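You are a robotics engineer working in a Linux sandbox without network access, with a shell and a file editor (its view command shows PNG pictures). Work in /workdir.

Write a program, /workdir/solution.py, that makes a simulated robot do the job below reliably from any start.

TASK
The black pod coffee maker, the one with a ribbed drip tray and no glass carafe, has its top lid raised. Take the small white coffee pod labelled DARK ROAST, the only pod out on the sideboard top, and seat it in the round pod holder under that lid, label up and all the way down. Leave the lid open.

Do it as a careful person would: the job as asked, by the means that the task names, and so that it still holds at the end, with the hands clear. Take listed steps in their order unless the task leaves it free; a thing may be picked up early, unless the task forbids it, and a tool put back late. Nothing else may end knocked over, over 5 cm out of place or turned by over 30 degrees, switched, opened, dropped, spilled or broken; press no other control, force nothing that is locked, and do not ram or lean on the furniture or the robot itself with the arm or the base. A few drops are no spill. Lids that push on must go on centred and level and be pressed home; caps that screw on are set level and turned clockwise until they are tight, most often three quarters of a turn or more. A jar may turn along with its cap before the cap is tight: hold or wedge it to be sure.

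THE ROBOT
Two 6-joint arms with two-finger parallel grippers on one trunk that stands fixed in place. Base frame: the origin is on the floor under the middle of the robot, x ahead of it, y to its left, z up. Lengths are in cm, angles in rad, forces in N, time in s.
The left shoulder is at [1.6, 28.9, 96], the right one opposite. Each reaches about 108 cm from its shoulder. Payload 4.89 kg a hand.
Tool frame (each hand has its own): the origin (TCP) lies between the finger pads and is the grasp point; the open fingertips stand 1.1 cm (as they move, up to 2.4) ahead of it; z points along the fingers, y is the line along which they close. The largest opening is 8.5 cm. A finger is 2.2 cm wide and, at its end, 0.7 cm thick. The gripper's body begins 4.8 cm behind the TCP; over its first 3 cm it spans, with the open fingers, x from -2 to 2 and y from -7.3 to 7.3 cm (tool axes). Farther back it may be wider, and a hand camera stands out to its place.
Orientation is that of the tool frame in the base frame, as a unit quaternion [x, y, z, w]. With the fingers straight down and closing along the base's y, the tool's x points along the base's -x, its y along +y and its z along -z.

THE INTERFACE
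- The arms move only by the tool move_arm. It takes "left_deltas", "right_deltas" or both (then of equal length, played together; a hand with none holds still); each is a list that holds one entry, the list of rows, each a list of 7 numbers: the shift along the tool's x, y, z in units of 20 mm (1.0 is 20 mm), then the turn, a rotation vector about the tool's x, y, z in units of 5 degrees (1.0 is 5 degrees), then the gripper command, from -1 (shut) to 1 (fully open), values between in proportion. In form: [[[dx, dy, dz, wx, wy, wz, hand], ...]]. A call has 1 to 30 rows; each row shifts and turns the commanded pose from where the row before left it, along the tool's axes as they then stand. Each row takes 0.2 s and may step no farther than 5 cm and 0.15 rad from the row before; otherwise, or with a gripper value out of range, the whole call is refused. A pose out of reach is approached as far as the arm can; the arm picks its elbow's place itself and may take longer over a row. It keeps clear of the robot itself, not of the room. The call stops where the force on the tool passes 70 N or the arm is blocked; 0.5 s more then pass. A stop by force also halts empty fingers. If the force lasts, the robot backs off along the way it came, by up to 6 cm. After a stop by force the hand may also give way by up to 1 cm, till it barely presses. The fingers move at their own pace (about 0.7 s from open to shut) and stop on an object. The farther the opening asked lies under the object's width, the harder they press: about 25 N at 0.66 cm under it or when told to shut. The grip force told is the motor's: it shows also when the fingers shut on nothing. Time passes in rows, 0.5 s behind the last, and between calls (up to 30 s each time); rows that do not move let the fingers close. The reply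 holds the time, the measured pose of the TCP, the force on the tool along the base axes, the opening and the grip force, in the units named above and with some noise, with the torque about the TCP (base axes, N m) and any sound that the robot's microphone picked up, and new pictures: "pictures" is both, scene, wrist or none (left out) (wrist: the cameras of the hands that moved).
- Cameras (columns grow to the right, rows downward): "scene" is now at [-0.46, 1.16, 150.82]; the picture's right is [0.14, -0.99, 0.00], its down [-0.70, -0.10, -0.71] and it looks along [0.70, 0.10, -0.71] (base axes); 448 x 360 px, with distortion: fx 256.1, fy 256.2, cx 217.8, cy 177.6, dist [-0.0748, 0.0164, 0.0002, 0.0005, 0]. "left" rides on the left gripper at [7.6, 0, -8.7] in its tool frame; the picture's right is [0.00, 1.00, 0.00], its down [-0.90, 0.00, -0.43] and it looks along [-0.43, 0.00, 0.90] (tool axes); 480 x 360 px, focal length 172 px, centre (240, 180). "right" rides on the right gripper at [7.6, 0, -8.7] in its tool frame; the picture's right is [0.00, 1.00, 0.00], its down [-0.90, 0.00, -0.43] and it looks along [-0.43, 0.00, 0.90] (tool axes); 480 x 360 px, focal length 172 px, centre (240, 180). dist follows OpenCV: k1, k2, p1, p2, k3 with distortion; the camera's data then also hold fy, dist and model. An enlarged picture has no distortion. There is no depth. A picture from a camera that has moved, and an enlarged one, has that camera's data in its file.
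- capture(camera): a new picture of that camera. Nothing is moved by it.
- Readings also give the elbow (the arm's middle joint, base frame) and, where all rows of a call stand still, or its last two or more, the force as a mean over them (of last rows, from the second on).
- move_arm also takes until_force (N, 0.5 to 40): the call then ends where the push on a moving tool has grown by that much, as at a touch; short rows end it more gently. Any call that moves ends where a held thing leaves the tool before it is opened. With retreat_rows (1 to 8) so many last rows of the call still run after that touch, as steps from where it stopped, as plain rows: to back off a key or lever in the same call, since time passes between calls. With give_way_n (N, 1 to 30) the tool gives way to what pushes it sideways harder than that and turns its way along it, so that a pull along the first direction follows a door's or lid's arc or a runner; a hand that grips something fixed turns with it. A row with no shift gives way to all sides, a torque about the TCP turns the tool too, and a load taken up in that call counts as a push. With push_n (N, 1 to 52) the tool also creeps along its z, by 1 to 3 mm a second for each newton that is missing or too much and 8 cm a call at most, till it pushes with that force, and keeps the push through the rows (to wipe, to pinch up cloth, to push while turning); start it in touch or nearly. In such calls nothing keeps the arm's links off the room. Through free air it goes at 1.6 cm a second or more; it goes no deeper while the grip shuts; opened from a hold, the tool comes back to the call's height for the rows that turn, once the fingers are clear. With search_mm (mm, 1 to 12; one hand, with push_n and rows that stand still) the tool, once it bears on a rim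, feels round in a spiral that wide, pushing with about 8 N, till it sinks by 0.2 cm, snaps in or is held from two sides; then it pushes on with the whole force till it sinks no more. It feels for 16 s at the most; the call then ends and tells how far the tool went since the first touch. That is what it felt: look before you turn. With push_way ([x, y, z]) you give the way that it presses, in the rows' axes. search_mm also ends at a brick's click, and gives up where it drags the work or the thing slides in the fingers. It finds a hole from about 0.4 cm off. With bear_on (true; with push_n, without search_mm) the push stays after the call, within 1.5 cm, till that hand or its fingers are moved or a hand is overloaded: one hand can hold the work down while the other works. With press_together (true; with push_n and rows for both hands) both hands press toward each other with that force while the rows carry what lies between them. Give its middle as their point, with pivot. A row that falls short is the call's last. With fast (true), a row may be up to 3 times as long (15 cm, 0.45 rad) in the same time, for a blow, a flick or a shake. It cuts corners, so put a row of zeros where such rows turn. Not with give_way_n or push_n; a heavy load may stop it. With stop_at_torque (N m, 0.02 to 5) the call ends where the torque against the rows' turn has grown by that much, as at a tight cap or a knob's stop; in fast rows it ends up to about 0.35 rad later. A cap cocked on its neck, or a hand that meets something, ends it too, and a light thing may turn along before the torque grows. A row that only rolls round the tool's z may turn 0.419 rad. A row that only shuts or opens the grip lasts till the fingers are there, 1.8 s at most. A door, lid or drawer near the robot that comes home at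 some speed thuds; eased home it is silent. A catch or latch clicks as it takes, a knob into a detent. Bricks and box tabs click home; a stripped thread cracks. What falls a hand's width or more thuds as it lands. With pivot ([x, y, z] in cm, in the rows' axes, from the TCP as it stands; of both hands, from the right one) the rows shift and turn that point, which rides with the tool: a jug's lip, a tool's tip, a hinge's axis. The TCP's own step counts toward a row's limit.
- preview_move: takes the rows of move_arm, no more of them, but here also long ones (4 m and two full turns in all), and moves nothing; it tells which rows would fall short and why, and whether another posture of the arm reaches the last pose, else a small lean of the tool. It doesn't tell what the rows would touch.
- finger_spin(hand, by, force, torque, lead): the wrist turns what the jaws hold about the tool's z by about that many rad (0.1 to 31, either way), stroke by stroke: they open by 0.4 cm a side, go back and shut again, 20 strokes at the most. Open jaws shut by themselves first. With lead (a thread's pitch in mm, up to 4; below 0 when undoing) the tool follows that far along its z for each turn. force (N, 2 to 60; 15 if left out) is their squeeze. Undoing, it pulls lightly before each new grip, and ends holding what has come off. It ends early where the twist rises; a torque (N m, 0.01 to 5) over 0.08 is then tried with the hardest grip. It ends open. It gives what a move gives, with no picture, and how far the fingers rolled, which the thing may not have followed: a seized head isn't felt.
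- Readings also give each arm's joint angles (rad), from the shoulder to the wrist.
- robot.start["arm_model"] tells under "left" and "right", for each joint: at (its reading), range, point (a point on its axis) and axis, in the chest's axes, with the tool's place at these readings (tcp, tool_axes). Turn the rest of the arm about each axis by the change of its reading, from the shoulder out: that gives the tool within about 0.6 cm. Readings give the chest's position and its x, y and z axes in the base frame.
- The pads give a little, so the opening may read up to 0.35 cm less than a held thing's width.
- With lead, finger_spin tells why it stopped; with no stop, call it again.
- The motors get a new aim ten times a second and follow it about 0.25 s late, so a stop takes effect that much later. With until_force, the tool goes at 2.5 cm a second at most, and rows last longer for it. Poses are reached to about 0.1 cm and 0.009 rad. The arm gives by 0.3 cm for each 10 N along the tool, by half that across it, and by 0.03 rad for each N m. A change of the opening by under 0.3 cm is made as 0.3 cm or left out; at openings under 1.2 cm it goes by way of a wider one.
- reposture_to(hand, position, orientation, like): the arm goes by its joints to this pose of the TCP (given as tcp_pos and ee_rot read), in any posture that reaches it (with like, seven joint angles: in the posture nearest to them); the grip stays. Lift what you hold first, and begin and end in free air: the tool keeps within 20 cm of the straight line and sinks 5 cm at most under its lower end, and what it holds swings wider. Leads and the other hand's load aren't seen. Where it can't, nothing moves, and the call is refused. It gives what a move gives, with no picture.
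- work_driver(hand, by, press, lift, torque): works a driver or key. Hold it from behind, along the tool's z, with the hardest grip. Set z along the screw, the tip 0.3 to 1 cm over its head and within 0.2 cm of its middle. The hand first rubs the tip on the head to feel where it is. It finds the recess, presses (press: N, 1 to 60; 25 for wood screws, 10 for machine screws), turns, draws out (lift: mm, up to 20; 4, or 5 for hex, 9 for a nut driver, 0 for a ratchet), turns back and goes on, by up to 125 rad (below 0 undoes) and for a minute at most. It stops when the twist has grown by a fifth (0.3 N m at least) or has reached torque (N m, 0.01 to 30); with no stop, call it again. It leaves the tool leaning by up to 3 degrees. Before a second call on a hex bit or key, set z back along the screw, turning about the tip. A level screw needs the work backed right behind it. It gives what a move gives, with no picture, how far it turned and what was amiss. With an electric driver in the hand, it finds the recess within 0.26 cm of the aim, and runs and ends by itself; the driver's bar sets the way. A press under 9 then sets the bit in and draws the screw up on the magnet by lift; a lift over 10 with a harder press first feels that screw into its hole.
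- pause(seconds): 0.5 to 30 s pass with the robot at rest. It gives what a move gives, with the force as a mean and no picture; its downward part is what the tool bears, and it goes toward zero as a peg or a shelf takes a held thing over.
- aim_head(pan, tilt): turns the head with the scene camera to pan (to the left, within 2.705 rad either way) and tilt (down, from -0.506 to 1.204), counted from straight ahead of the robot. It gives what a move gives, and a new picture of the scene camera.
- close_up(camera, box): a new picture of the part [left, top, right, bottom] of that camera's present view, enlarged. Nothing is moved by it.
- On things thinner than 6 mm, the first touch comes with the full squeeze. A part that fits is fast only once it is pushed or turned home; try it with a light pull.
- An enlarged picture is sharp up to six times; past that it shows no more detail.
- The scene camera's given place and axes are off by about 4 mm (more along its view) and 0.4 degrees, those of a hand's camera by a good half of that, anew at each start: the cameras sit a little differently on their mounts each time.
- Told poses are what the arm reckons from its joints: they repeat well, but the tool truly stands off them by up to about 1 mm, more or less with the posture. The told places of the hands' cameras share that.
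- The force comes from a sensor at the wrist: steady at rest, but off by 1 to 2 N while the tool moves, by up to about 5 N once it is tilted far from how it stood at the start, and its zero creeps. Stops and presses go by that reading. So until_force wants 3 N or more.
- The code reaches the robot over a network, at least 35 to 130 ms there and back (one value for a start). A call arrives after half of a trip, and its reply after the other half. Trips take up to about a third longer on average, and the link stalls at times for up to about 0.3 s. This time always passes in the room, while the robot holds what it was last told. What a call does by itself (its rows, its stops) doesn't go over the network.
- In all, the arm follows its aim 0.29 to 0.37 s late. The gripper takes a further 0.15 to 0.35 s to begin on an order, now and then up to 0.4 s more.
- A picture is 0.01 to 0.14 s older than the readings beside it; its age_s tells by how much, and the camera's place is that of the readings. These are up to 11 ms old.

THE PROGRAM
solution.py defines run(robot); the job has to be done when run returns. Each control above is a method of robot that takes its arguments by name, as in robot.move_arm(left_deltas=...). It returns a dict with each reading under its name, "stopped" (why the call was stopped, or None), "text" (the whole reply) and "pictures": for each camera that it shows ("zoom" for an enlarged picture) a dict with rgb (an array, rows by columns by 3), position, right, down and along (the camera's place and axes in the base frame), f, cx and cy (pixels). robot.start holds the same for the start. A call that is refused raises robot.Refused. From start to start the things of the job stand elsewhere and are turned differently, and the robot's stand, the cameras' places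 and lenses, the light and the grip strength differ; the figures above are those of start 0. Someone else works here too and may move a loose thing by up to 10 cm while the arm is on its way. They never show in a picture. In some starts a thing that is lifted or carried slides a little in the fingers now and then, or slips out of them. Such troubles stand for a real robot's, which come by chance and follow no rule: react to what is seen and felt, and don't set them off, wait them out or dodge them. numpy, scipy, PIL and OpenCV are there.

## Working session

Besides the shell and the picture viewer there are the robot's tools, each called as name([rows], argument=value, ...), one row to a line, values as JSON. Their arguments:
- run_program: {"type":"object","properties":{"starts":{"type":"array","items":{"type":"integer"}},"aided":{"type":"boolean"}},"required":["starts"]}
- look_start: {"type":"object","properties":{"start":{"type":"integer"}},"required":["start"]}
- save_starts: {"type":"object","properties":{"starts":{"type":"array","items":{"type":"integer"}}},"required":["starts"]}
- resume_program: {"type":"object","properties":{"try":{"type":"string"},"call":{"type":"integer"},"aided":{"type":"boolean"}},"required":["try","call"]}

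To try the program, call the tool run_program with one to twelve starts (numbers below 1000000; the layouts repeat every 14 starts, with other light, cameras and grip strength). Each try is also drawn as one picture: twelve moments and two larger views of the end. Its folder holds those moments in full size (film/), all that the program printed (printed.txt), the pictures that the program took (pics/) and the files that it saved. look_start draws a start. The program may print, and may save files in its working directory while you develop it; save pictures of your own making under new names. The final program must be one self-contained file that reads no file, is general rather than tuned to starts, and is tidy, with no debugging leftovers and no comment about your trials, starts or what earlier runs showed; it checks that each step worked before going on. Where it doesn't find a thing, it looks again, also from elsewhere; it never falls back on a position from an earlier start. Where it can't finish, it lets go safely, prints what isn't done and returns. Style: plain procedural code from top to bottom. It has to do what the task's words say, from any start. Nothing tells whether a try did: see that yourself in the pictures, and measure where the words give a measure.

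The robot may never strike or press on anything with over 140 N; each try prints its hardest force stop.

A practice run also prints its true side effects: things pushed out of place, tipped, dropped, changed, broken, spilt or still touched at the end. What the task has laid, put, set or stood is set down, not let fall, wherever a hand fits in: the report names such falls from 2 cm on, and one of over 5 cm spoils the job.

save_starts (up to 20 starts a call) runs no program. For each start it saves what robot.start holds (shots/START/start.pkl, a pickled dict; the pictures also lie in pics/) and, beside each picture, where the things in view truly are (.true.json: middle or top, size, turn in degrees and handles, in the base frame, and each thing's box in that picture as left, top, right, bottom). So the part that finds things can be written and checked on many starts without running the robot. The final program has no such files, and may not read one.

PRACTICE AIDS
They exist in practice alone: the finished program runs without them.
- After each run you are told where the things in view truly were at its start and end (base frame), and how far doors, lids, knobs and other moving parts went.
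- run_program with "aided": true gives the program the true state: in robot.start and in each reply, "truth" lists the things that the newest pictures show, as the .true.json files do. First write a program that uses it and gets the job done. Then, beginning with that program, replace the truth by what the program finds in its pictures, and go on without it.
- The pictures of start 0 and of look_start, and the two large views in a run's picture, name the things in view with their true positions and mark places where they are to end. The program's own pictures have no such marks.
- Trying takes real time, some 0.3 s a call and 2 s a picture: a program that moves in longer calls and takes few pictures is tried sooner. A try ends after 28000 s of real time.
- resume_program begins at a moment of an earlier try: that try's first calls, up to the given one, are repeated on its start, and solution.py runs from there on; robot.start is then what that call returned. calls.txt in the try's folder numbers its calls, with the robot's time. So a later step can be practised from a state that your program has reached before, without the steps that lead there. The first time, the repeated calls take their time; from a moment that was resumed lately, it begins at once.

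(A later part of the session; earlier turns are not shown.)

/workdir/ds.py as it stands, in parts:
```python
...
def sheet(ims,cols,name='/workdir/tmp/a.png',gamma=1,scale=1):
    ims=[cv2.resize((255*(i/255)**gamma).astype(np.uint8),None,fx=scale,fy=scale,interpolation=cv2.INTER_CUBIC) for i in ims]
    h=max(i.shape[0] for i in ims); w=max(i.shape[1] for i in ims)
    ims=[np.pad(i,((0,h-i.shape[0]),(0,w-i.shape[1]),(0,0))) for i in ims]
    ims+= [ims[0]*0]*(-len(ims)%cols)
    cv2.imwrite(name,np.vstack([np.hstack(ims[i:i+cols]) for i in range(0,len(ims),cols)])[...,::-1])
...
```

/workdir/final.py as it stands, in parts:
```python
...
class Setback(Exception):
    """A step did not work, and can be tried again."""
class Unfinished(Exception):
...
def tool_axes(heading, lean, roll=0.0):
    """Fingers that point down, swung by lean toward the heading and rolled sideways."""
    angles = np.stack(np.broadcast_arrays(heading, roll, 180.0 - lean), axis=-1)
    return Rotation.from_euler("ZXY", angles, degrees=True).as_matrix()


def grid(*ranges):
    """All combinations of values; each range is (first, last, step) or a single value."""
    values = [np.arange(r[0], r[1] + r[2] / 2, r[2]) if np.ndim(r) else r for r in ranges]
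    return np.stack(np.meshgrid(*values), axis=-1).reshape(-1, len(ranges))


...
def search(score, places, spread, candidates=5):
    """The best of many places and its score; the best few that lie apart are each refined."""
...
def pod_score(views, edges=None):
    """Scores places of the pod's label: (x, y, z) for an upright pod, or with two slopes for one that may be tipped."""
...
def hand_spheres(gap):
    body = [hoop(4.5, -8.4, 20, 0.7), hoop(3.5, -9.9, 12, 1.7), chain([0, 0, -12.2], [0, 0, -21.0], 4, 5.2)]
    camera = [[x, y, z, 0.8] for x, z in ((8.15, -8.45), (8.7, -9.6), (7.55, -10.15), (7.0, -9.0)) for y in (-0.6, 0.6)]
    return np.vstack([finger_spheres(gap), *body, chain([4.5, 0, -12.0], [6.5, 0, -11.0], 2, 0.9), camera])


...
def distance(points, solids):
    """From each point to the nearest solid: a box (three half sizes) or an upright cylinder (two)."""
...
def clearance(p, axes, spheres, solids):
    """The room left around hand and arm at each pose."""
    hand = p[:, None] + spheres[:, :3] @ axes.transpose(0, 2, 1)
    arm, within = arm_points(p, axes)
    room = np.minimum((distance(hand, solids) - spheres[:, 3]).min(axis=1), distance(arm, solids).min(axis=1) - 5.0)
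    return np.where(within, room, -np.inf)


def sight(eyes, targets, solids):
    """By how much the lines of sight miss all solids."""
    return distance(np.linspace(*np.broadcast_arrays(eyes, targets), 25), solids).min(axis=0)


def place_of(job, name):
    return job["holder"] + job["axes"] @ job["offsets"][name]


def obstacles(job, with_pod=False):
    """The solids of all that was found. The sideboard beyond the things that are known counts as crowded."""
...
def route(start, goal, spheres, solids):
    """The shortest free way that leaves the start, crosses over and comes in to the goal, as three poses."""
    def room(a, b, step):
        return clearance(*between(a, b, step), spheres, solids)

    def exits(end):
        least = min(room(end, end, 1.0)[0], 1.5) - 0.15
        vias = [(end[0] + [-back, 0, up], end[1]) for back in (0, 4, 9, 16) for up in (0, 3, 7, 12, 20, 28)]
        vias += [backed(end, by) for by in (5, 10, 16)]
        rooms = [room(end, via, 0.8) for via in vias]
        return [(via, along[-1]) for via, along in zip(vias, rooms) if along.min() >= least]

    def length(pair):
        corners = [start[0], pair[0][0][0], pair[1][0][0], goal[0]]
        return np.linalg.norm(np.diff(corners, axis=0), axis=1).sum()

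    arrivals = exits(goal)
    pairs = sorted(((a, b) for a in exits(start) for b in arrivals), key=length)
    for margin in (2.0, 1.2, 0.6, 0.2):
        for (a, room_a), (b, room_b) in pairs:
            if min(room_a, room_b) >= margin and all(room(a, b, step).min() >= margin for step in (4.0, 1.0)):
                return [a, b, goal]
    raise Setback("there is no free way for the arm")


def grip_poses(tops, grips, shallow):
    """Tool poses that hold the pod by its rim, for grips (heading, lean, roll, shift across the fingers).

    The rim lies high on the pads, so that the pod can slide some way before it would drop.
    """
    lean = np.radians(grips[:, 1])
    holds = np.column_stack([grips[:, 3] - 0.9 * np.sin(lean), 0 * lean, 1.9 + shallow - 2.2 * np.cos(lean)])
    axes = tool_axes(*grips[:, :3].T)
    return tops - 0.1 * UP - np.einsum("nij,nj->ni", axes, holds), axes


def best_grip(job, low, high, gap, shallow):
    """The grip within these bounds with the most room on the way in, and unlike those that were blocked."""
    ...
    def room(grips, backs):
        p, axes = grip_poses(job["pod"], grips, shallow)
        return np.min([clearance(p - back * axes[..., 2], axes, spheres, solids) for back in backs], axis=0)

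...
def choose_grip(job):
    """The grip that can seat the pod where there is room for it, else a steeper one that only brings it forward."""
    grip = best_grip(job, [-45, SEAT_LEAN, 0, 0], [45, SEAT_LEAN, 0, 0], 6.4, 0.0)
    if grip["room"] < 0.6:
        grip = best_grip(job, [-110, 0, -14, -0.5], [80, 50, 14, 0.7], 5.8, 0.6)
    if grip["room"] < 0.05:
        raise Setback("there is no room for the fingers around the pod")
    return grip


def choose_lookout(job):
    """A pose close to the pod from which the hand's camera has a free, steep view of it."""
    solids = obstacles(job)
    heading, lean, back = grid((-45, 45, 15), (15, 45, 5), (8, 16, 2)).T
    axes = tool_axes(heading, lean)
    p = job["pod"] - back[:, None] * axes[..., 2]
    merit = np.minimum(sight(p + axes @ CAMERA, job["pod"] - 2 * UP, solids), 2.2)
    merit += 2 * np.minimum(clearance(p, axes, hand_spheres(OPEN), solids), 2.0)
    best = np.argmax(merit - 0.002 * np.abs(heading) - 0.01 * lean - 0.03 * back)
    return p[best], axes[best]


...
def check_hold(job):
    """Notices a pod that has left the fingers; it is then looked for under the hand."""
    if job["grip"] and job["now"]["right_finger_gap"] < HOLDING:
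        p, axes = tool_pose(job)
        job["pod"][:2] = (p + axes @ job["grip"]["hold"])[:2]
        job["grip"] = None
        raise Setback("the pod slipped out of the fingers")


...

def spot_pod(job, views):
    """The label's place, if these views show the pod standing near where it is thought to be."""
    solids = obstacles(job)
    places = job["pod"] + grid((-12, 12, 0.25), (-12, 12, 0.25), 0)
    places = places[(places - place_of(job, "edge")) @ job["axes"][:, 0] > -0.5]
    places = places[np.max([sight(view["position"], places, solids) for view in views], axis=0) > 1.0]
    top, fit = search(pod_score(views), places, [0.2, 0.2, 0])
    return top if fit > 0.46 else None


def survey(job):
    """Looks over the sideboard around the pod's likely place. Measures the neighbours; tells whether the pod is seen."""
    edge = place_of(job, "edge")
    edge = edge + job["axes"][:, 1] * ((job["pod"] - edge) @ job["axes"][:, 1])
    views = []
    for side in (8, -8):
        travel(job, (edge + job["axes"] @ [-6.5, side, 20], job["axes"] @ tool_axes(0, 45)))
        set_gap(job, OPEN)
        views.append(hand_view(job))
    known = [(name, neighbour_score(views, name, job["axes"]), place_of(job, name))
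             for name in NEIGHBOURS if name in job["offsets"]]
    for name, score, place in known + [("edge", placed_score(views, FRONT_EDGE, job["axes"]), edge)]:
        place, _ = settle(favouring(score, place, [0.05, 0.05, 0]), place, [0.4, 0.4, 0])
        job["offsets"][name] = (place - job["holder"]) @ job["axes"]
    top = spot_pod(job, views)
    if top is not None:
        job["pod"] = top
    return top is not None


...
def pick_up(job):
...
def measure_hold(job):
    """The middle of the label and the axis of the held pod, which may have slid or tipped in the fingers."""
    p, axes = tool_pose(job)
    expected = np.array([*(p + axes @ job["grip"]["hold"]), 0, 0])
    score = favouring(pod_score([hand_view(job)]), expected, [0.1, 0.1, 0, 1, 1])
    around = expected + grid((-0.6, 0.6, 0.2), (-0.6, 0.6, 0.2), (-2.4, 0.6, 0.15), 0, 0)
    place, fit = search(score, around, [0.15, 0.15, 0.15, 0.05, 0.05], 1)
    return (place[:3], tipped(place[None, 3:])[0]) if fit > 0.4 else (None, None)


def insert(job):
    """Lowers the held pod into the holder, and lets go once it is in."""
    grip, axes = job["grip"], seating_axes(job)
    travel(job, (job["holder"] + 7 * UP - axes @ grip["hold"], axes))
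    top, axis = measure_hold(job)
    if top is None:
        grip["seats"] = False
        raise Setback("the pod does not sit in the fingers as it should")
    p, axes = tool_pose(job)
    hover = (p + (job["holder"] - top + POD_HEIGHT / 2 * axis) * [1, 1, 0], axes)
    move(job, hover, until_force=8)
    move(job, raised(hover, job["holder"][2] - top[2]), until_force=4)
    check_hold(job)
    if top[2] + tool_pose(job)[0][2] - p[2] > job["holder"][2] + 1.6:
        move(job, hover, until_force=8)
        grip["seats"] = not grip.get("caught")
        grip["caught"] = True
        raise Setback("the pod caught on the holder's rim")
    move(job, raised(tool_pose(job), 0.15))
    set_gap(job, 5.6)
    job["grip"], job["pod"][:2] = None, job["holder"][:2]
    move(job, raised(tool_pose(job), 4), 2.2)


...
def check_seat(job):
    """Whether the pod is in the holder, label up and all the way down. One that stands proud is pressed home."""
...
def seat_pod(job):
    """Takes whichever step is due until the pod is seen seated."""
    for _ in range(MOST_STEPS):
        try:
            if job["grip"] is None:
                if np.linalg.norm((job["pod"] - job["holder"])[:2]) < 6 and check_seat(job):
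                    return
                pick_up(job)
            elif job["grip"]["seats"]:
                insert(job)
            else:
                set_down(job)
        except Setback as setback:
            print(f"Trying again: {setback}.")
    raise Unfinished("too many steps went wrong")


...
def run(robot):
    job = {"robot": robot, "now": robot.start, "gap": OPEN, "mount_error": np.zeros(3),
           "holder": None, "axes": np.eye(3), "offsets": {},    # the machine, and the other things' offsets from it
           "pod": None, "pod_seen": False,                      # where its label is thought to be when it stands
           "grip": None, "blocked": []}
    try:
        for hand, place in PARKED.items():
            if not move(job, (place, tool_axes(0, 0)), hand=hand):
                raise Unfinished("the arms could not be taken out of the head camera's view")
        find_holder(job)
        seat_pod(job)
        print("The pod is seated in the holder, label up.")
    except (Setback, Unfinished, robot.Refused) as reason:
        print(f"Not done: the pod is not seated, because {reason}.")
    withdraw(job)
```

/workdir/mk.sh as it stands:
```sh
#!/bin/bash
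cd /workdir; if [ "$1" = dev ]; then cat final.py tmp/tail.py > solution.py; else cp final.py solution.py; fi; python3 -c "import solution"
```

```bash
cd /workdir && python3 - <<'EOF'
s=open('final.py').read()
def rep(a,b):
    global s
    assert s.count(a)==1,(s.count(a),a)
    s=s.replace(a,b)
a=s.index('    def length(pair):'); b=s.index('def grip_poses')
s=s[:a]+'''    arrivals = exits(goal)
    ways = [(np.linalg.norm(np.diff([start[0], a[0], b[0], goal[0]], axis=0), axis=1).sum() + 1, a, b)
            for a in exits(start) for b in arrivals]
    best, least_cost = None, np.inf
    for length, a, b in sorted(ways, key=lambda way: way[0]):
        if length >= least_cost:
            break
        if room(a, b, 4.0).min() > 0.2:
            tightest = room(a, b, 1.0).min()
            cost = length * (1 + max(0.0, 2 - tightest))
            if tightest > 0.2 and cost < least_cost:
                best, least_cost = [a, b, goal], cost
    if best is None:
        raise Setback("there is no free way for the arm")
    return best


'''+s[b:]
rep('''        rooms = [room(end, via, 0.8) for via in vias]
        return [(via, along[-1]) for via, along in zip(vias, rooms) if along.min() >= least]
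''','''        return [via for via in vias if room(end, via, 0.8).min() >= least]
''')
rep('"""The shortest free way that leaves the start, crosses over and comes in to the goal, as three poses."""',
    '"""A short and roomy way that leaves the start, crosses over and comes in to the goal, as three poses."""')
rep('''        job["pod"][:2] = (p + axes @ job["grip"]["hold"])[:2]
        job["grip"] = None
''','''        below = np.append((p + axes @ job["grip"]["hold"])[:2], job["pod"][2])
        job.update(grip=None, pod=below, let_go_in_holder=np.linalg.norm((below - job["holder"])[:2]) < 5)
''')
rep('''    job["grip"], job["pod"][:2] = None, job["holder"][:2]
''','''    job.update(grip=None, let_go_in_holder=True)
''')
rep('job["holder"][2] + 1.6:','job["holder"][2] + 2.3:')
rep('expected, [0.1, 0.1, 0, 1, 1])','expected, [0.4, 0.4, 0, 1, 1])')
rep('''            if job["grip"] is None:
                if np.linalg.norm((job["pod"] - job["holder"])[:2]) < 6 and check_seat(job):
                    return
                pick_up(job)
''','''            if job["let_go_in_holder"]:
                if check_seat(job):
                    return
                job["let_go_in_holder"] = False
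            elif job["grip"] is None:
                pick_up(job)
''')
rep('''"grip": None, "blocked": []}''','''"grip": None, "blocked": [], "let_go_in_holder": False}''')
a=s.index('def spot_pod'); b=s.index('def survey')
s=s[:a]+'''def spot_pod(job, views):
    """The label's place, if one of these views shows the pod standing near where it is thought to be."""
    solids = obstacles(job)
    places = job["pod"] + grid((-12, 12, 0.25), (-12, 12, 0.25), 0)
    places = places[(places - place_of(job, "edge")) @ job["axes"][:, 0] > -0.5]
    found = [search(pod_score([view]), places[sight(view["position"], places, solids) > 1.0], [0.2, 0.2, 0])
             for view in views]
    top, fit = max(found, key=lambda result: result[1])
    return top if fit > 0.47 else None


'''+s[b:]
open('final.py','w').write(s)
EOF
cat > tmp/m1.py <<'EOF'
import sys,time; sys.path.insert(0,'/workdir')
import final as F, numpy as np
REFPOS={"toaster oven":[71,-26,70],"drip coffee maker":[80.5,-23,70],"spice jar":[69,-15,70],"coffee jar":[70.5,-3.5,70],"edge":[64.5,-15,70]}
def mk(H): return {"holder":np.array([*H,101.4]),"axes":np.eye(3),"offsets":{k:np.array(v)-[75,27,101.4] for k,v in REFPOS.items()},"blocked":[],"grip":None}
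if __name__=='__main__':
  job=mk((75,27))
  ys=np.arange(-9,-27,-1.5)
  print('     ',' '.join(f'{y:6.1f}' for y in ys))
  for x in np.arange(78,65.9,-1.5):
    row=[]
    for y in ys:
        job['pod']=np.array([x,y,74.4]); S=F.obstacles(job)
        if F.distance(job['pod'][None],S)[0]<2.5: row.append('     #'); continue
        g=F.best_grip(job,[-45,57,0,0],[45,57,0,0],6.4,0)
        if g['room']<0.6: g=F.best_grip(job,[-110,0,-14,-0.5],[80,50,14,0.7],5.8,0.6)
        p,R=F.choose_lookout(job); s=F.sight(p+R@F.CAMERA,job['pod'],S); c=F.clearance(p[None],R[None],F.hand_spheres(8.5),S)[0]
        row.append(f"{g['room']:5.2f}"+('S' if g['seats'] else ' ' if s>1.5 and c>1 else '!'))
    print(f'{x:5.1f}',' '.join(row))
EOF
time python3 tmp/m1.py
```

```text
        -9.0  -10.5  -12.0  -13.5  -15.0  -16.5  -18.0  -19.5  -21.0  -22.5  -24.0  -25.5
 78.0      #      #      #      #      #      #      #      #      #      #      #      #
 76.5 -0.87! -0.35  -0.07   0.21   0.42   0.57   0.48   0.31  -0.19  -0.54       #      #
 75.0 -0.37  -0.11  -0.13!  0.41!  0.57!  0.76   0.87   0.54   0.35   0.26       #      #
 73.5      # -0.16  -0.20!  0.12!      #  0.72!  1.12   1.12   0.87   0.30       #      #
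 72.0      # -0.12       #      #      #      #      #  1.29   1.05   0.59       #      #
 70.5      # -0.20       #      #      #      #      #  1.22   1.36   0.90       #      #
 69.0      #      #      #      #      #      #      #      #  1.49   0.75S  1.21S      #
 67.5      # -0.46       #      #      #      #      #  1.17S  1.49S  1.50S  2.17S  2.17S
 66.0  0.81   0.50       #      #      #      #      #  1.50S  1.50S  1.98S  2.17S  2.17S
real	1m15.101s
user	1m11.231s
sys	0m3.680s
```

```bash
cd /workdir && python3 - <<'EOF'
s=open('final.py').read()
s=s.replace('grid((-45, 45, 15), (15, 45, 5), (8, 16, 2)).T','grid((-90, 75, 15), (5, 45, 5), (8, 18, 2)).T')
s=s.replace('- 0.002 * np.abs(heading) - 0.01 * lean - 0.03 * back)','- 0.002 * np.abs(heading) - 0.01 * np.abs(lean - 15) - 0.03 * back)')
s=s.replace('if grip["room"] < 0.05:','if grip["room"] < -0.4:')
open('final.py','w').write(s)
EOF
cat > tmp/m2.py <<'EOF'
import sys,time; sys.path.insert(0,'/workdir/tmp')
from m1 import *
from scipy.spatial.transform import Rotation
for H in ((75,27),(80,22),(70,32)):
  job=mk(H); sh=np.array([H[0]-75,H[1]-27,0])
  for x,y in ((76.5,-13.5),(75,-12),(75,-13.5),(75,-15),(73.5,-16.5),(73.5,-13.5),(76.5,-22.5),(72,-23),(68,-45),(67,-58),(66.5,-11)):
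    job['pod']=np.array([x,y,74.4])+sh; S=F.obstacles(job)
    p,R=F.choose_lookout(job); e=p+R@F.CAMERA; s=F.sight(e,job['pod'],S); s2=F.sight(e,job['pod']-2*F.UP,S); c=F.clearance(p[None],R[None],F.hand_spheres(8.5),S)[0]
    t=time.time()
    try: w=F.route((np.array([58.,y-8,90])+sh,F.tool_axes(0,45)),(p,R),F.hand_spheres(8.5),F.obstacles(job,True))
    except Exception as ex: w=ex
    print(H,x,y,Rotation.from_matrix(R).as_euler('ZXY',degrees=True).round(),np.linalg.norm(p-job['pod']).round(),round(s,1),round(s2,1),round(c,1),type(w).__name__,round(time.time()-t,1))
EOF
python3 tmp/m2.py
```

```text
(75, 27) 76.5 -13.5 [-15.   0. 170.] 18.0 3.0 2.4 3.0 list 0.3
(75, 27) 75 -12 [-15.   0. 165.] 18.0 2.5 2.3 2.3 list 0.3
(75, 27) 75 -13.5 [-30.   0. 175.] 16.0 2.6 2.4 2.0 list 0.3
(75, 27) 75 -15 [-45.   0. 170.] 18.0 2.2 2.0 1.9 list 0.3
(75, 27) 73.5 -16.5 [ 45.   0. 175.] 16.0 2.0 2.0 2.0 list 0.3
(75, 27) 73.5 -13.5 [-45.   0. 175.] 18.0 1.8 1.6 2.1 list 0.3
(75, 27) 76.5 -22.5 [-45.   0. 160.] 14.0 3.0 2.4 2.1 list 0.3
(75, 27) 72 -23 [-15.   0. 160.] 10.0 3.0 2.4 2.0 list 0.3
(75, 27) 68 -45 [ -0.   0. 155.] 8.0 3.0 2.4 3.5 list 0.3
(75, 27) 67 -58 [ -0.   0. 160.] 8.0 4.0 2.4 2.5 list 0.3
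(75, 27) 66.5 -11 [ 15.   0. 165.] 10.0 2.5 2.4 2.7 list 0.3
(80, 22) 76.5 -13.5 [-15.   0. 170.] 18.0 3.0 2.4 3.0 list 0.3
(80, 22) 75 -12 [-15.   0. 165.] 18.0 2.5 2.3 2.3 list 0.3
(80, 22) 75 -13.5 [-30.   0. 175.] 16.0 2.6 2.4 2.0 list 0.3
(80, 22) 75 -15 [-45.   0. 170.] 18.0 2.2 2.0 1.9 list 0.3
(80, 22) 73.5 -16.5 [ 45.   0. 175.] 16.0 2.0 2.0 2.0 list 0.3
(80, 22) 73.5 -13.5 [-45.   0. 175.] 18.0 1.8 1.6 2.1 list 0.3
(80, 22) 76.5 -22.5 [-45.   0. 160.] 14.0 3.0 2.4 2.1 list 0.3
(80, 22) 72 -23 [-15.   0. 160.] 10.0 3.0 2.4 2.0 list 0.3
(80, 22) 68 -45 [ -0.   0. 155.] 8.0 3.0 2.4 3.5 list 0.3
(80, 22) 67 -58 [ -0.   0. 160.] 8.0 4.0 2.4 2.5 list 0.3
(80, 22) 66.5 -11 [ 15.   0. 165.] 10.0 2.5 2.4 2.7 list 0.3
(70, 32) 76.5 -13.5 [-15.   0. 170.] 18.0 3.0 2.4 3.0 list 0.3
(70, 32) 75 -12 [-15.   0. 165.] 18.0 2.5 2.3 2.3 list 0.3
(70, 32) 75 -13.5 [-30.   0. 175.] 16.0 2.6 2.4 2.0 list 0.3
(70, 32) 75 -15 [-45.   0. 170.] 18.0 2.2 2.0 1.9 list 0.3
(70, 32) 73.5 -16.5 [ 45.   0. 175.] 16.0 2.0 2.0 2.0 list 0.3
(70, 32) 73.5 -13.5 [-45.   0. 175.] 18.0 1.8 1.6 2.1 list 0.3
(70, 32) 76.5 -22.5 [-45.   0. 160.] 14.0 3.0 2.4 2.1 list 0.3
(70, 32) 72 -23 [-15.   0. 160.] 10.0 3.0 2.4 2.0 list 0.3
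(70, 32) 68 -45 [ -0.   0. 155.] 8.0 3.0 2.4 3.5 list 0.3
(70, 32) 67 -58 [ -0.   0. 160.] 8.0 4.0 2.4 2.5 list 0.3
(70, 32) 66.5 -11 [ 15.   0. 165.] 10.0 2.5 2.4 2.7 list 0.3
```

```bash
cd /workdir && ./mk.sh dev && echo ok
```

```text
ok
```

run_program(starts=[71,72,73,74,75,76,77,78,80,81,82,83])

```text
start 71: the program ran to its end; ended at 73 s after 42 calls; force stops 0; side effects: none; picture: runs/022_start71/film.png
truly, at the start (base frame, cm): coffee pod middle [66.7, -44.8, 72.2], turned -5.0 degrees; coffee jar lid middle [70.5, -8.5, 86.6], turned -90.0 degrees; spice jar cap middle [69.0, -20.0, 79.3], turned -90.0 degrees; toaster oven door middle [71.7, -49.6, 86.9], turned to -0.0 degrees (shut 0.0, open 88.0); glass baking dish middle [84.0, -53.0, 103.0], turned -90.0 degrees
truly, at the end (base frame, cm): coffee pod middle [75.0, 22.0, 99.4], turned 38.0 degrees
truly, parts that move: toaster oven door turns from 0 (shut) to 88 (open) degrees: -0 at the start, -0 to -0 on the way, -0 at the end; microwave start button slides from 0 (shut) to 2 (open) mm: -0 at the start, -0 to -0 on the way, -0 at the end; microwave stop button slides from 0 (shut) to 2 (open) mm: -0 at the start, -0 to -0 on the way, -0 at the end; microwave time dial turns from 0 (shut) to 330 (open) degrees: 0 at the start, 0 to 0 on the way, 0 at the end; pod coffee maker lid turns from 0 (shut) to 100 (open) degrees: 100 at the start, 100 to 100 on the way, 100 at the end; cup size dial turns from 0 (shut) to 100 (open) degrees: 0 at the start, 0 to 0 on the way, 0 at the end; brew button slides from 0 (shut) to 2 (open) mm: -0 at the start, -0 to -0 on the way, -0 at the end; filter basket slides from 0 (shut) to 115 (open) mm: 0 at the start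, 0 to 0 on the way, 0 at the end
The pod is seated in the holder, label up.

start 72: the program ran to its end; ended at 107 s after 57 calls; force stops 0; side effects: none; picture: runs/022_start72/film.png
truly, at the start (base frame, cm): coffee pod middle [64.9, -22.7, 72.2], turned -169.0 degrees; cup size dial middle [61.6, 39.0, 91.0], turned to 0.0 degrees (shut 0.0, open 100.0); frother lid middle [67.0, 12.5, 86.6], turned -90.0 degrees; coffee jar lid middle [65.5, -3.5, 86.6], turned -90.0 degrees; pod coffee maker lid middle [86.5, 27.0, 112.9], turned to 100.0 degrees (shut 0.0, open 100.0)
truly, at the end (base frame, cm): coffee pod middle [70.1, 27.2, 99.4], turned -125.0 degrees; cup size dial middle [61.6, 39.0, 91.0], turned to 0.0 degrees (shut 0.0, open 100.0)
truly, parts that move: cup size dial turns from 0 (shut) to 100 (open) degrees: 0 at the start, 0 to 0 on the way, 0 at the end; pod coffee maker lid turns from 0 (shut) to 100 (open) degrees: 100 at the start, 100 to 100 on the way, 100 at the end; microwave start button slides from 0 (shut) to 2 (open) mm: -0 at the start, -0 to -0 on the way, -0 at the end; microwave time dial turns from 0 (shut) to 330 (open) degrees: 0 at the start, 0 to 0 on the way, 0 at the end; microwave stop button slides from 0 (shut) to 2 (open) mm: -0 at the start, -0 to -0 on the way, -0 at the end; brew button slides from 0 (shut) to 2 (open) mm: -0 at the start, -0 to -0 on the way, -0 at the end; filter basket slides from 0 (shut) to 115 (open) mm: 0 at the start, 0 to 0 on the way, 0 at the end; brew switch turns from 0 (shut) to 50 (open) degrees: -0 at the start, -0 to -0 on the way, -0 at the end
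The pod is seated in the holder, label up.

start 73: the program ran to its end; ended at 75 s after 41 calls; force stops 0; side effects: none; picture: runs/022_start73/film.png
truly, at the start (base frame, cm): coffee pod middle [66.8, -25.3, 72.2], turned 102.0 degrees; cup size dial middle [66.6, 39.0, 91.0], turned to 0.0 degrees (shut 0.0, open 100.0)
truly, at the end (base frame, cm): coffee pod middle [75.0, 27.0, 99.4], turned 145.0 degrees
truly, parts that move: cup size dial turns from 0 (shut) to 100 (open) degrees: 0 at the start, 0 to 0 on the way, 0 at the end; microwave start button slides from 0 (shut) to 2 (open) mm: -0 at the start, -0 to -0 on the way, -0 at the end; microwave time dial turns from 0 (shut) to 330 (open) degrees: 0 at the start, 0 to 0 on the way, 0 at the end; microwave stop button slides from 0 (shut) to 2 (open) mm: -0 at the start, -0 to -0 on the way, -0 at the end; pod coffee maker lid turns from 0 (shut) to 100 (open) degrees: 100 at the start, 100 to 100 on the way, 100 at the end; brew button slides from 0 (shut) to 2 (open) mm: -0 at the start, -0 to -0 on the way, -0 at the end; filter basket slides from 0 (shut) to 115 (open) mm: 0 at the start, 0 to 0 on the way, 0 at the end; brew switch turns from 0 (shut) to 50 (open) degrees: -0 at the start, -0 to -0 on the way, -0 at the end
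The pod is seated in the holder, label up.

start 74: the program ran to its end; ended at 77 s after 42 calls; force stops 0; side effects: none; picture: runs/022_start74/film.png
truly, at the start (base frame, cm): coffee pod middle [62.3, -41.3, 72.2], turned -176.0 degrees; glass baking dish middle [79.0, -48.0, 103.0], turned -90.0 degrees; coffee jar lid middle [65.5, -3.5, 86.6], turned -90.0 degrees; toaster oven door middle [66.7, -44.6, 86.9], turned to -0.0 degrees (shut 0.0, open 88.0)
truly, at the end (base frame, cm): coffee pod middle [70.3, 27.2, 99.4], turned -129.0 degrees; cup size dial middle [61.6, 39.0, 91.0], turned to 0.0 degrees (shut 0.0, open 100.0)
truly, parts that move: toaster oven door turns from 0 (shut) to 88 (open) degrees: -0 at the start, -0 to -0 on the way, -0 at the end; cup size dial turns from 0 (shut) to 100 (open) degrees: 0 at the start, 0 to 0 on the way, 0 at the end; microwave start button slides from 0 (shut) to 2 (open) mm: -0 at the start, -0 to -0 on the way, -0 at the end; microwave stop button slides from 0 (shut) to 2 (open) mm: -0 at the start, -0 to -0 on the way, -0 at the end; pod coffee maker lid turns from 0 (shut) to 100 (open) degrees: 100 at the start, 100 to 100 on the way, 100 at the end; brew button slides from 0 (shut) to 2 (open) mm: -0 at the start, -0 to -0 on the way, -0 at the end; filter basket slides from 0 (shut) to 115 (open) mm: 0 at the start, 0 to 0 on the way, 0 at the end; brew switch turns from 0 (shut) to 50 (open) degrees: -0 at the start, -0 to -0 on the way, -0 at the end
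The pod is seated in the holder, label up.

start 75: the program ran to its end; ended at 74 s after 41 calls; force stops 0; side effects: none; picture: runs/022_start75/film.png
truly, at the start (base frame, cm): coffee pod middle [67.9, -34.9, 72.2], turned 9.0 degrees; coffee jar lid middle [70.5, -8.5, 86.6], turned -90.0 degrees; cup size dial middle [66.6, 34.0, 91.0], turned to 0.0 degrees (shut 0.0, open 100.0); frother lid middle [72.0, 7.5, 86.6], turned -90.0 degrees; spice jar cap middle [69.0, -20.0, 79.3], turned -90.0 degrees
truly, at the end (base frame, cm): coffee pod middle [75.2, 22.1, 99.4], turned 54.0 degrees
truly, parts that move: cup size dial turns from 0 (shut) to 100 (open) degrees: 0 at the start, 0 to 0 on the way, 0 at the end; microwave start button slides from 0 (shut) to 2 (open) mm: -0 at the start, -0 to -0 on the way, -0 at the end; microwave stop button slides from 0 (shut) to 2 (open) mm: -0 at the start, -0 to -0 on the way, -0 at the end; microwave time dial turns from 0 (shut) to 330 (open) degrees: 0 at the start, 0 to 0 on the way, 0 at the end; pod coffee maker lid turns from 0 (shut) to 100 (open) degrees: 100 at the start, 100 to 100 on the way, 100 at the end; brew button slides from 0 (shut) to 2 (open) mm: -0 at the start, -0 to -0 on the way, -0 at the end; filter basket slides from 0 (shut) to 115 (open) mm: 0 at the start, 0 to 0 on the way, 0 at the end; brew switch turns from 0 (shut) to 50 (open) degrees: -0 at the start, -0 to -0 on the way, -0 at the end
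The pod is seated in the holder, label up.

start 76: the program ran to its end; ended at 107 s after 57 calls; force stops 0; side effects: none; picture: runs/022_start76/film.png
truly, at the start (base frame, cm): coffee pod middle [70.9, -21.6, 72.2], turned -171.0 degrees; microwave start button middle [64.7, 59.5, 120.8], slid to -0.0 (shut 0.0, open 0.2)
truly, at the end (base frame, cm): coffee pod middle [75.1, 27.2, 99.4], turned -125.0 degrees; microwave start button middle [64.7, 59.5, 120.8], slid to -0.0 (shut 0.0, open 0.2)
truly, parts that move: microwave start button slides from 0 (shut) to 2 (open) mm: -0 at the start, -0 to -0 on the way, -0 at the end; microwave time dial turns from 0 (shut) to 330 (open) degrees: 0 at the start, 0 to 0 on the way, 0 at the end; microwave stop button slides from 0 (shut) to 2 (open) mm: -0 at the start, -0 to -0 on the way, -0 at the end; pod coffee maker lid turns from 0 (shut) to 100 (open) degrees: 100 at the start, 100 to 100 on the way, 100 at the end; cup size dial turns from 0 (shut) to 100 (open) degrees: 0 at the start, 0 to 0 on the way, 0 at the end; brew button slides from 0 (shut) to 2 (open) mm: -0 at the start, -0 to -0 on the way, -0 at the end; filter basket slides from 0 (shut) to 115 (open) mm: 0 at the start, 0 to 0 on the way, 0 at the end; brew switch turns from 0 (shut) to 50 (open) degrees: -0 at the start, -0 to -0 on the way, -0 at the end
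The pod is seated in the holder, label up.

start 77: the program ran to its end; ended at 106 s after 56 calls; force stops 0; side effects: none; picture: runs/022_start77/film.png
truly, at the start (base frame, cm): coffee pod middle [70.5, -28.4, 72.2], turned 165.0 degrees; cup size dial middle [66.6, 34.0, 91.0], turned to 0.0 degrees (shut 0.0, open 100.0); microwave start button middle [64.7, 54.4, 120.8], slid to -0.0 (shut 0.0, open 0.2); frother lid middle [72.0, 7.5, 86.6], turned -90.0 degrees
truly, at the end (base frame, cm): coffee pod middle [74.9, 22.0, 99.4], turned -145.0 degrees
truly, parts that move: cup size dial turns from 0 (shut) to 100 (open) degrees: 0 at the start, 0 to 0 on the way, 0 at the end; microwave start button slides from 0 (shut) to 2 (open) mm: -0 at the start, -0 to -0 on the way, -0 at the end; microwave stop button slides from 0 (shut) to 2 (open) mm: -0 at the start, -0 to -0 on the way, -0 at the end; microwave time dial turns from 0 (shut) to 330 (open) degrees: 0 at the start, 0 to 0 on the way, 0 at the end; pod coffee maker lid turns from 0 (shut) to 100 (open) degrees: 100 at the start, 100 to 100 on the way, 100 at the end; brew button slides from 0 (shut) to 2 (open) mm: -0 at the start, -0 to -0 on the way, -0 at the end; filter basket slides from 0 (shut) to 115 (open) mm: 0 at the start, 0 to 0 on the way, 0 at the end; brew switch turns from 0 (shut) to 50 (open) degrees: -0 at the start, -0 to -0 on the way, -0 at the end
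The pod is seated in the holder, label up.

start 78: the program ran to its end; ended at 71 s after 41 calls; force stops 0; side effects: none; picture: runs/022_start78/film.png
truly, at the start (base frame, cm): coffee pod middle [67.1, -22.4, 72.2], turned 30.0 degrees
truly, at the end (base frame, cm): coffee pod middle [75.0, 31.9, 99.4], turned 73.0 degrees; microwave start button middle [64.7, 64.4, 120.8], slid to -0.0 (shut 0.0, open 0.2)
truly, parts that move: microwave start button slides from 0 (shut) to 2 (open) mm: -0 at the start, -0 to -0 on the way, -0 at the end; microwave time dial turns from 0 (shut) to 330 (open) degrees: 0 at the start, 0 to 0 on the way, 0 at the end; microwave stop button slides from 0 (shut) to 2 (open) mm: -0 at the start, -0 to -0 on the way, -0 at the end; pod coffee maker lid turns from 0 (shut) to 100 (open) degrees: 100 at the start, 100 to 100 on the way, 100 at the end; cup size dial turns from 0 (shut) to 100 (open) degrees: 0 at the start, 0 to 0 on the way, 0 at the end; brew button slides from 0 (shut) to 2 (open) mm: -0 at the start, -0 to -0 on the way, -0 at the end; filter basket slides from 0 (shut) to 115 (open) mm: 0 at the start, 0 to 0 on the way, 0 at the end; brew switch turns from 0 (shut) to 50 (open) degrees: -0 at the start, -0 to -0 on the way, -0 at the end
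The pod is seated in the holder, label up.

start 80: the program ran to its end; ended at 70 s after 41 calls; force stops 0; side effects: none; picture: runs/022_start80/film.png
truly, at the start (base frame, cm): coffee pod middle [62.0, -29.5, 72.2], turned 99.0 degrees; microwave start button middle [59.7, 59.4, 120.8], slid to -0.0 (shut 0.0, open 0.2); cup size dial middle [61.6, 39.0, 91.0], turned to 0.0 degrees (shut 0.0, open 100.0)
truly, at the end (base frame, cm): coffee pod middle [70.2, 27.2, 99.4], turned 143.0 degrees; cup size dial middle [61.6, 39.0, 91.0], turned to 0.0 degrees (shut 0.0, open 100.0)
truly, parts that move: microwave start button slides from 0 (shut) to 2 (open) mm: -0 at the start, -0 to -0 on the way, -0 at the end; cup size dial turns from 0 (shut) to 100 (open) degrees: 0 at the start, 0 to 0 on the way, 0 at the end; microwave stop button slides from 0 (shut) to 2 (open) mm: -0 at the start, -0 to -0 on the way, -0 at the end; microwave time dial turns from 0 (shut) to 330 (open) degrees: 0 at the start, 0 to 0 on the way, 0 at the end; pod coffee maker lid turns from 0 (shut) to 100 (open) degrees: 100 at the start, 100 to 100 on the way, 100 at the end; brew button slides from 0 (shut) to 2 (open) mm: -0 at the start, -0 to -0 on the way, -0 at the end; filter basket slides from 0 (shut) to 115 (open) mm: 0 at the start, 0 to 0 on the way, 0 at the end; brew switch turns from 0 (shut) to 50 (open) degrees: -0 at the start, -0 to -0 on the way, -0 at the end
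The pod is seated in the holder, label up.

start 81: the program ran to its end; ended at 111 s after 72 calls; force stops 0; side effects: none; picture: runs/022_start81/film.png
truly, at the start (base frame, cm): coffee pod middle [72.9, -22.0, 72.2], turned -171.0 degrees; coffee jar lid middle [70.5, -3.5, 86.6], turned -90.0 degrees; spice jar cap middle [69.0, -15.0, 79.3], turned -90.0 degrees; filter basket middle [88.2, -2.8, 94.6], slid to 0.0 (shut 0.0, open 11.5)
truly, at the end (base frame, cm): coffee pod middle [77.1, -14.8, 72.2], turned -172.0 degrees
truly, parts that move: filter basket slides from 0 (shut) to 115 (open) mm: 0 at the start, 0 to 0 on the way, 0 at the end; microwave start button slides from 0 (shut) to 2 (open) mm: -0 at the start, -0 to -0 on the way, -0 at the end; microwave time dial turns from 0 (shut) to 330 (open) degrees: 0 at the start, 0 to 0 on the way, 0 at the end; microwave stop button slides from 0 (shut) to 2 (open) mm: -0 at the start, -0 to -0 on the way, -0 at the end; pod coffee maker lid turns from 0 (shut) to 100 (open) degrees: 100 at the start, 100 to 100 on the way, 100 at the end; cup size dial turns from 0 (shut) to 100 (open) degrees: 0 at the start, 0 to 0 on the way, 0 at the end; brew button slides from 0 (shut) to 2 (open) mm: -0 at the start, -0 to -0 on the way, -0 at the end; brew switch turns from 0 (shut) to 50 (open) degrees: -0 at the start, -0 to -0 on the way, -0 at the end
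Trying again: the fingers missed the pod's rim.
Not done: the pod is not seated, because no pod was found standing on the sideboard.

start 82: the program ran to its end; ended at 73 s after 41 calls; force stops 0; side effects: none; picture: runs/022_start82/film.png
truly, at the start (base frame, cm): coffee pod middle [68.1, -35.0, 72.2], turned -44.0 degrees; coffee jar lid middle [70.5, -8.5, 86.6], turned -90.0 degrees; spice jar cap middle [69.0, -20.0, 79.3], turned -90.0 degrees; filter basket middle [88.2, -7.8, 94.6], slid to 0.0 (shut 0.0, open 11.5); glass baking dish middle [84.0, -53.0, 103.0], turned -90.0 degrees; toaster oven door middle [71.7, -49.6, 86.9], turned to -0.0 degrees (shut 0.0, open 88.0)
truly, at the end (base frame, cm): coffee pod middle [75.1, 22.0, 99.4], turned 0.0 degrees; microwave start button middle [64.7, 54.4, 120.8], slid to -0.0 (shut 0.0, open 0.2)
truly, parts that move: filter basket slides from 0 (shut) to 115 (open) mm: 0 at the start, 0 to 0 on the way, 0 at the end; toaster oven door turns from 0 (shut) to 88 (open) degrees: -0 at the start, -0 to -0 on the way, -0 at the end; microwave start button slides from 0 (shut) to 2 (open) mm: -0 at the start, -0 to -0 on the way, -0 at the end; microwave stop button slides from 0 (shut) to 2 (open) mm: -0 at the start, -0 to -0 on the way, -0 at the end; microwave time dial turns from 0 (shut) to 330 (open) degrees: 0 at the start, 0 to 0 on the way, 0 at the end; pod coffee maker lid turns from 0 (shut) to 100 (open) degrees: 100 at the start, 100 to 100 on the way, 100 at the end; cup size dial turns from 0 (shut) to 100 (open) degrees: 0 at the start, 0 to 0 on the way, 0 at the end; brew button slides from 0 (shut) to 2 (open) mm: -0 at the start, -0 to -0 on the way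, -0 at the end
The pod is seated in the holder, label up.

start 83: the program ran to its end; ended at 73 s after 42 calls; force stops 0; side effects: none; picture: runs/022_start83/film.png
truly, at the start (base frame, cm): coffee pod middle [73.0, -43.1, 72.2], turned 34.0 degrees
truly, at the end (base frame, cm): coffee pod middle [80.3, 22.2, 99.4], turned 73.0 degrees
truly, parts that move: microwave start button slides from 0 (shut) to 2 (open) mm: -0 at the start, -0 to -0 on the way, -0 at the end; microwave stop button slides from 0 (shut) to 2 (open) mm: -0 at the start, -0 to -0 on the way, -0 at the end; microwave time dial turns from 0 (shut) to 330 (open) degrees: 0 at the start, 0 to 0 on the way, 0 at the end; pod coffee maker lid turns from 0 (shut) to 100 (open) degrees: 100 at the start, 100 to 100 on the way, 100 at the end; cup size dial turns from 0 (shut) to 100 (open) degrees: 0 at the start, 0 to 0 on the way, 0 at the end; brew button slides from 0 (shut) to 2 (open) mm: -0 at the start, -0 to -0 on the way, -0 at the end; filter basket slides from 0 (shut) to 115 (open) mm: 0 at the start, 0 to 0 on the way, 0 at the end; toaster oven door turns from 0 (shut) to 88 (open) degrees: -0 at the start, -0 to -0 on the way, -0 at the end
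The pod is seated in the holder, label up.
```

```bash
cd /workdir && sed -n '/pick_up:/,$p' runs/022_start81/log.txt | sed 's/stopped in row/STOP/; s/ err .* gap / gap /' | grep -v 'set_gap 8.5' | cut -c1-130 | awk '/scan:/{s=1} s&&/search|settle/{n++; if(n%8==4)print; next} /scan \[/{s=0} {print}' | head -90; ls runs/022_start81/pics | grep png | tr '\n' ' '
```

```text
 pick_up:
  measure_pod:
   find_pod:
    survey:
     move ([58.87, -14.21, 90.12], [1.0, 0.0, 135.0]) gap 8.51 t 22.9 2.2 
     move ([59.02, -30.21, 90.12], [1.0, 0.0, 135.0]) gap 8.51 t 25.1 4.4 
     settle ([71.09, -25.97, 70.12], 0.34)
     settle ([80.5, -22.95, 70.12], 0.42)
     settle ([68.98, -15.01, 70.12], 0.85)
     settle ([70.39, -3.71, 70.12], 0.67)
     settle ([64.52, -22.1, 70.12], 0.41)
      search -> ([73.02, -22.0, 74.52], 0.70)
      search -> ([72.92, -21.98, 74.52], 0.62)
     spot_pod -> [73.02, -22.0, 74.52]
    survey -> True
   move ([70.33, -20.45, 86.12], [-30.0, 0.0, 165.0]) gap 8.51 t 29.9 2.2 
    search -> ([72.84, -22.09, 74.52], 0.62)
   spot_pod -> [72.84, -22.09, 74.52]
  best_grip {angles: [8.64, 57.0, 0.0, 0.0], room: -1.03}
  best_grip {angles: [-42.79, 15.59, 0.18, -0.14], room: 0.60}
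  set_gap 5.8 -> 5.85
  move ([70.3, -19.78, 85.28], [-43.0, 0.0, 164.0]) gap 5.81 t 35.5 2.2 
  move ([71.3, -20.68, 80.47], [-43.0, 0.0, 164.0]) gap 5.85 t 37.1 2.2 
  pod_in_place -> True
  move ([71.9, -21.23, 77.58], [-43.0, 0.0, 164.0]) gap 5.81 t 39.4 {'until_force': 6} 
  pod_in_place -> True
  move ([72.49, -21.77, 74.69], [-43.0, 0.0, 164.0]) gap 5.81 t 41.8 {'until_force': 6} 
  pod_in_place -> True
  set_gap 0.0 -> 0.0
  set_gap 5.8 -> 5.81
  move ([71.3, -20.68, 80.47], [-43.0, 0.0, 164.0]) gap 5.81 t 48.8 {'until_force': 8} 
 pick_up RAISED Setback("the fingers missed the pod's rim")
 pick_up:
  measure_pod:
   find_pod:
    survey:
     move ([70.35, -19.82, 85.33], [-43.0, 0.0, 165.0]) gap 5.81 t 50.7 2.2 
     move ([57.94, -14.23, 90.12], [1.0, 0.0, 135.0]) gap 5.81 t 54.4 2.2 
     move ([58.09, -30.23, 90.12], [1.0, 0.0, 135.0]) gap 8.51 t 58.2 4.4 
     settle ([71.03, -26.01, 70.12], 0.41)
     settle ([80.41, -22.99, 70.12], 0.39)
     settle ([68.96, -15.03, 70.12], 0.86)
     settle ([70.36, -3.71, 70.12], 0.67)
     settle ([64.56, -22.03, 70.12], 0.47)
      search -> ([73.08, -9.44, 74.52], 0.31)
      search -> ([77.41, -14.68, 74.52], 0.45)
    survey -> False
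    move ([28.0, -48.0, 120.0], [-0.0, 0.0, 180.0]) gap 8.51 t 62.8 4.4 
    scan:
     search -> ([69.31, -15.14, 74.1], 0.33)
    scan ['edge', 'toaster oven', 'drip coffee maker', 'spice jar', 'coffee jar']
    scan:
     search -> ([69.36, -14.94, 74.0], 0.35)
    scan ['edge', 'toaster oven', 'drip coffee maker', 'spice jar', 'coffee jar']
    scan:
     search -> ([76.42, -15.11, 74.1], 0.34)
    scan ['edge', 'toaster oven', 'drip coffee maker', 'spice jar', 'coffee jar']
    scan:
     search -> ([69.46, -14.82, 73.88], 0.34)
    scan ['edge', 'toaster oven', 'drip coffee maker', 'spice jar', 'coffee jar']
    scan:
     search -> ([76.67, -15.3, 74.12], 0.35)
    scan ['edge', 'drip coffee maker', 'spice jar', 'coffee jar']
    survey:
     move ([57.75, 9.87, 90.12], [1.0, 0.0, 135.0]) gap 8.51 t 88.6 4.4 
     move ([57.91, -6.12, 90.12], [1.0, 0.0, 135.0]) gap 8.51 t 90.8 4.4 
     settle ([71.16, -25.64, 70.12], 0.18)
     settle ([80.49, -22.95, 70.12], 0.17)
     settle ([68.96, -14.94, 70.12], 0.89)
     settle ([70.39, -3.44, 70.12], 0.64)
     settle ([64.61, 1.93, 70.12], 0.40)
      search -> ([73.24, 2.42, 74.52], 0.26)
      search -> ([73.02, -9.75, 74.52], 0.27)
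    survey -> False
    survey:
     move ([58.22, -10.12, 90.12], [1.0, 0.0, 135.0]) gap 8.51 t 93.4 4.4 
     move ([58.38, -26.12, 90.12], [1.0, 0.0, 135.0]) gap 8.51 t 95.6 4.4 
     settle ([71.13, -25.96, 70.12], 0.39)
     settle ([80.32, -23.0, 70.12], 0.42)
     settle ([69.03, -15.03, 70.12], 0.84)
     settle ([70.36, -3.6, 70.12], 0.71)
     settle ([64.52, -18.25, 70.12], 0.45)
      search -> ([73.46, -9.44, 74.52], 0.32)
      search -> ([77.28, -14.77, 74.52], 0.45)
    survey -> False
    survey:
     move ([58.13, -30.12, 90.12], [1.0, 0.0, 135.0]) gap 8.51 t 98.1 4.4 
     move ([58.29, -46.12, 90.12], [1.0, 0.0, 135.0]) gap 8.51 t 100.3 4.4 
     settle ([70.97, -26.18, 70.12], 0.44)
     settle ([80.25, -23.11, 70.12], 0.27)
000_left.png 000_right.png 000_scene.png 004_scene.png 005_zoom.png 006_zoom.png 007_zoom.png 010_right.png 012_right.png 015_right.png 017_right.png 020_right.png 025_right.png 027_right.png 030_right.png 039_right.png 041_right.png 044_scene.png 045_zoom.png 046_zoom.png 047_zoom.png 048_scene.png 049_zoom.png 050_zoom.png 051_zoom.png 052_scene.png 053_zoom.png 054_zoom.png 055_zoom.png 056_scene.png 057_zoom.png 058_zoom.png 059_zoom.png 060_scene.png 061_zoom.png 062_zoom.png 063_zoom.png 066_right.png 068_right.png 070_right.png 073_right.png 075_right.png 077_right.png 080_right.png 082_right.png 085_scene.png 
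```

```bash
cd /workdir && python3 - <<'EOF'
import cv2,numpy as np
from ds import sheet
d='runs/022_start81/pics/'
ims=[cv2.imread(d+n+'.png')[...,::-1] for n in('020_right','025_right','030_right','039_right','041_right','046_zoom')]
sheet(ims,3,gamma=0.7)
EOF
```

```text
(no output)
```

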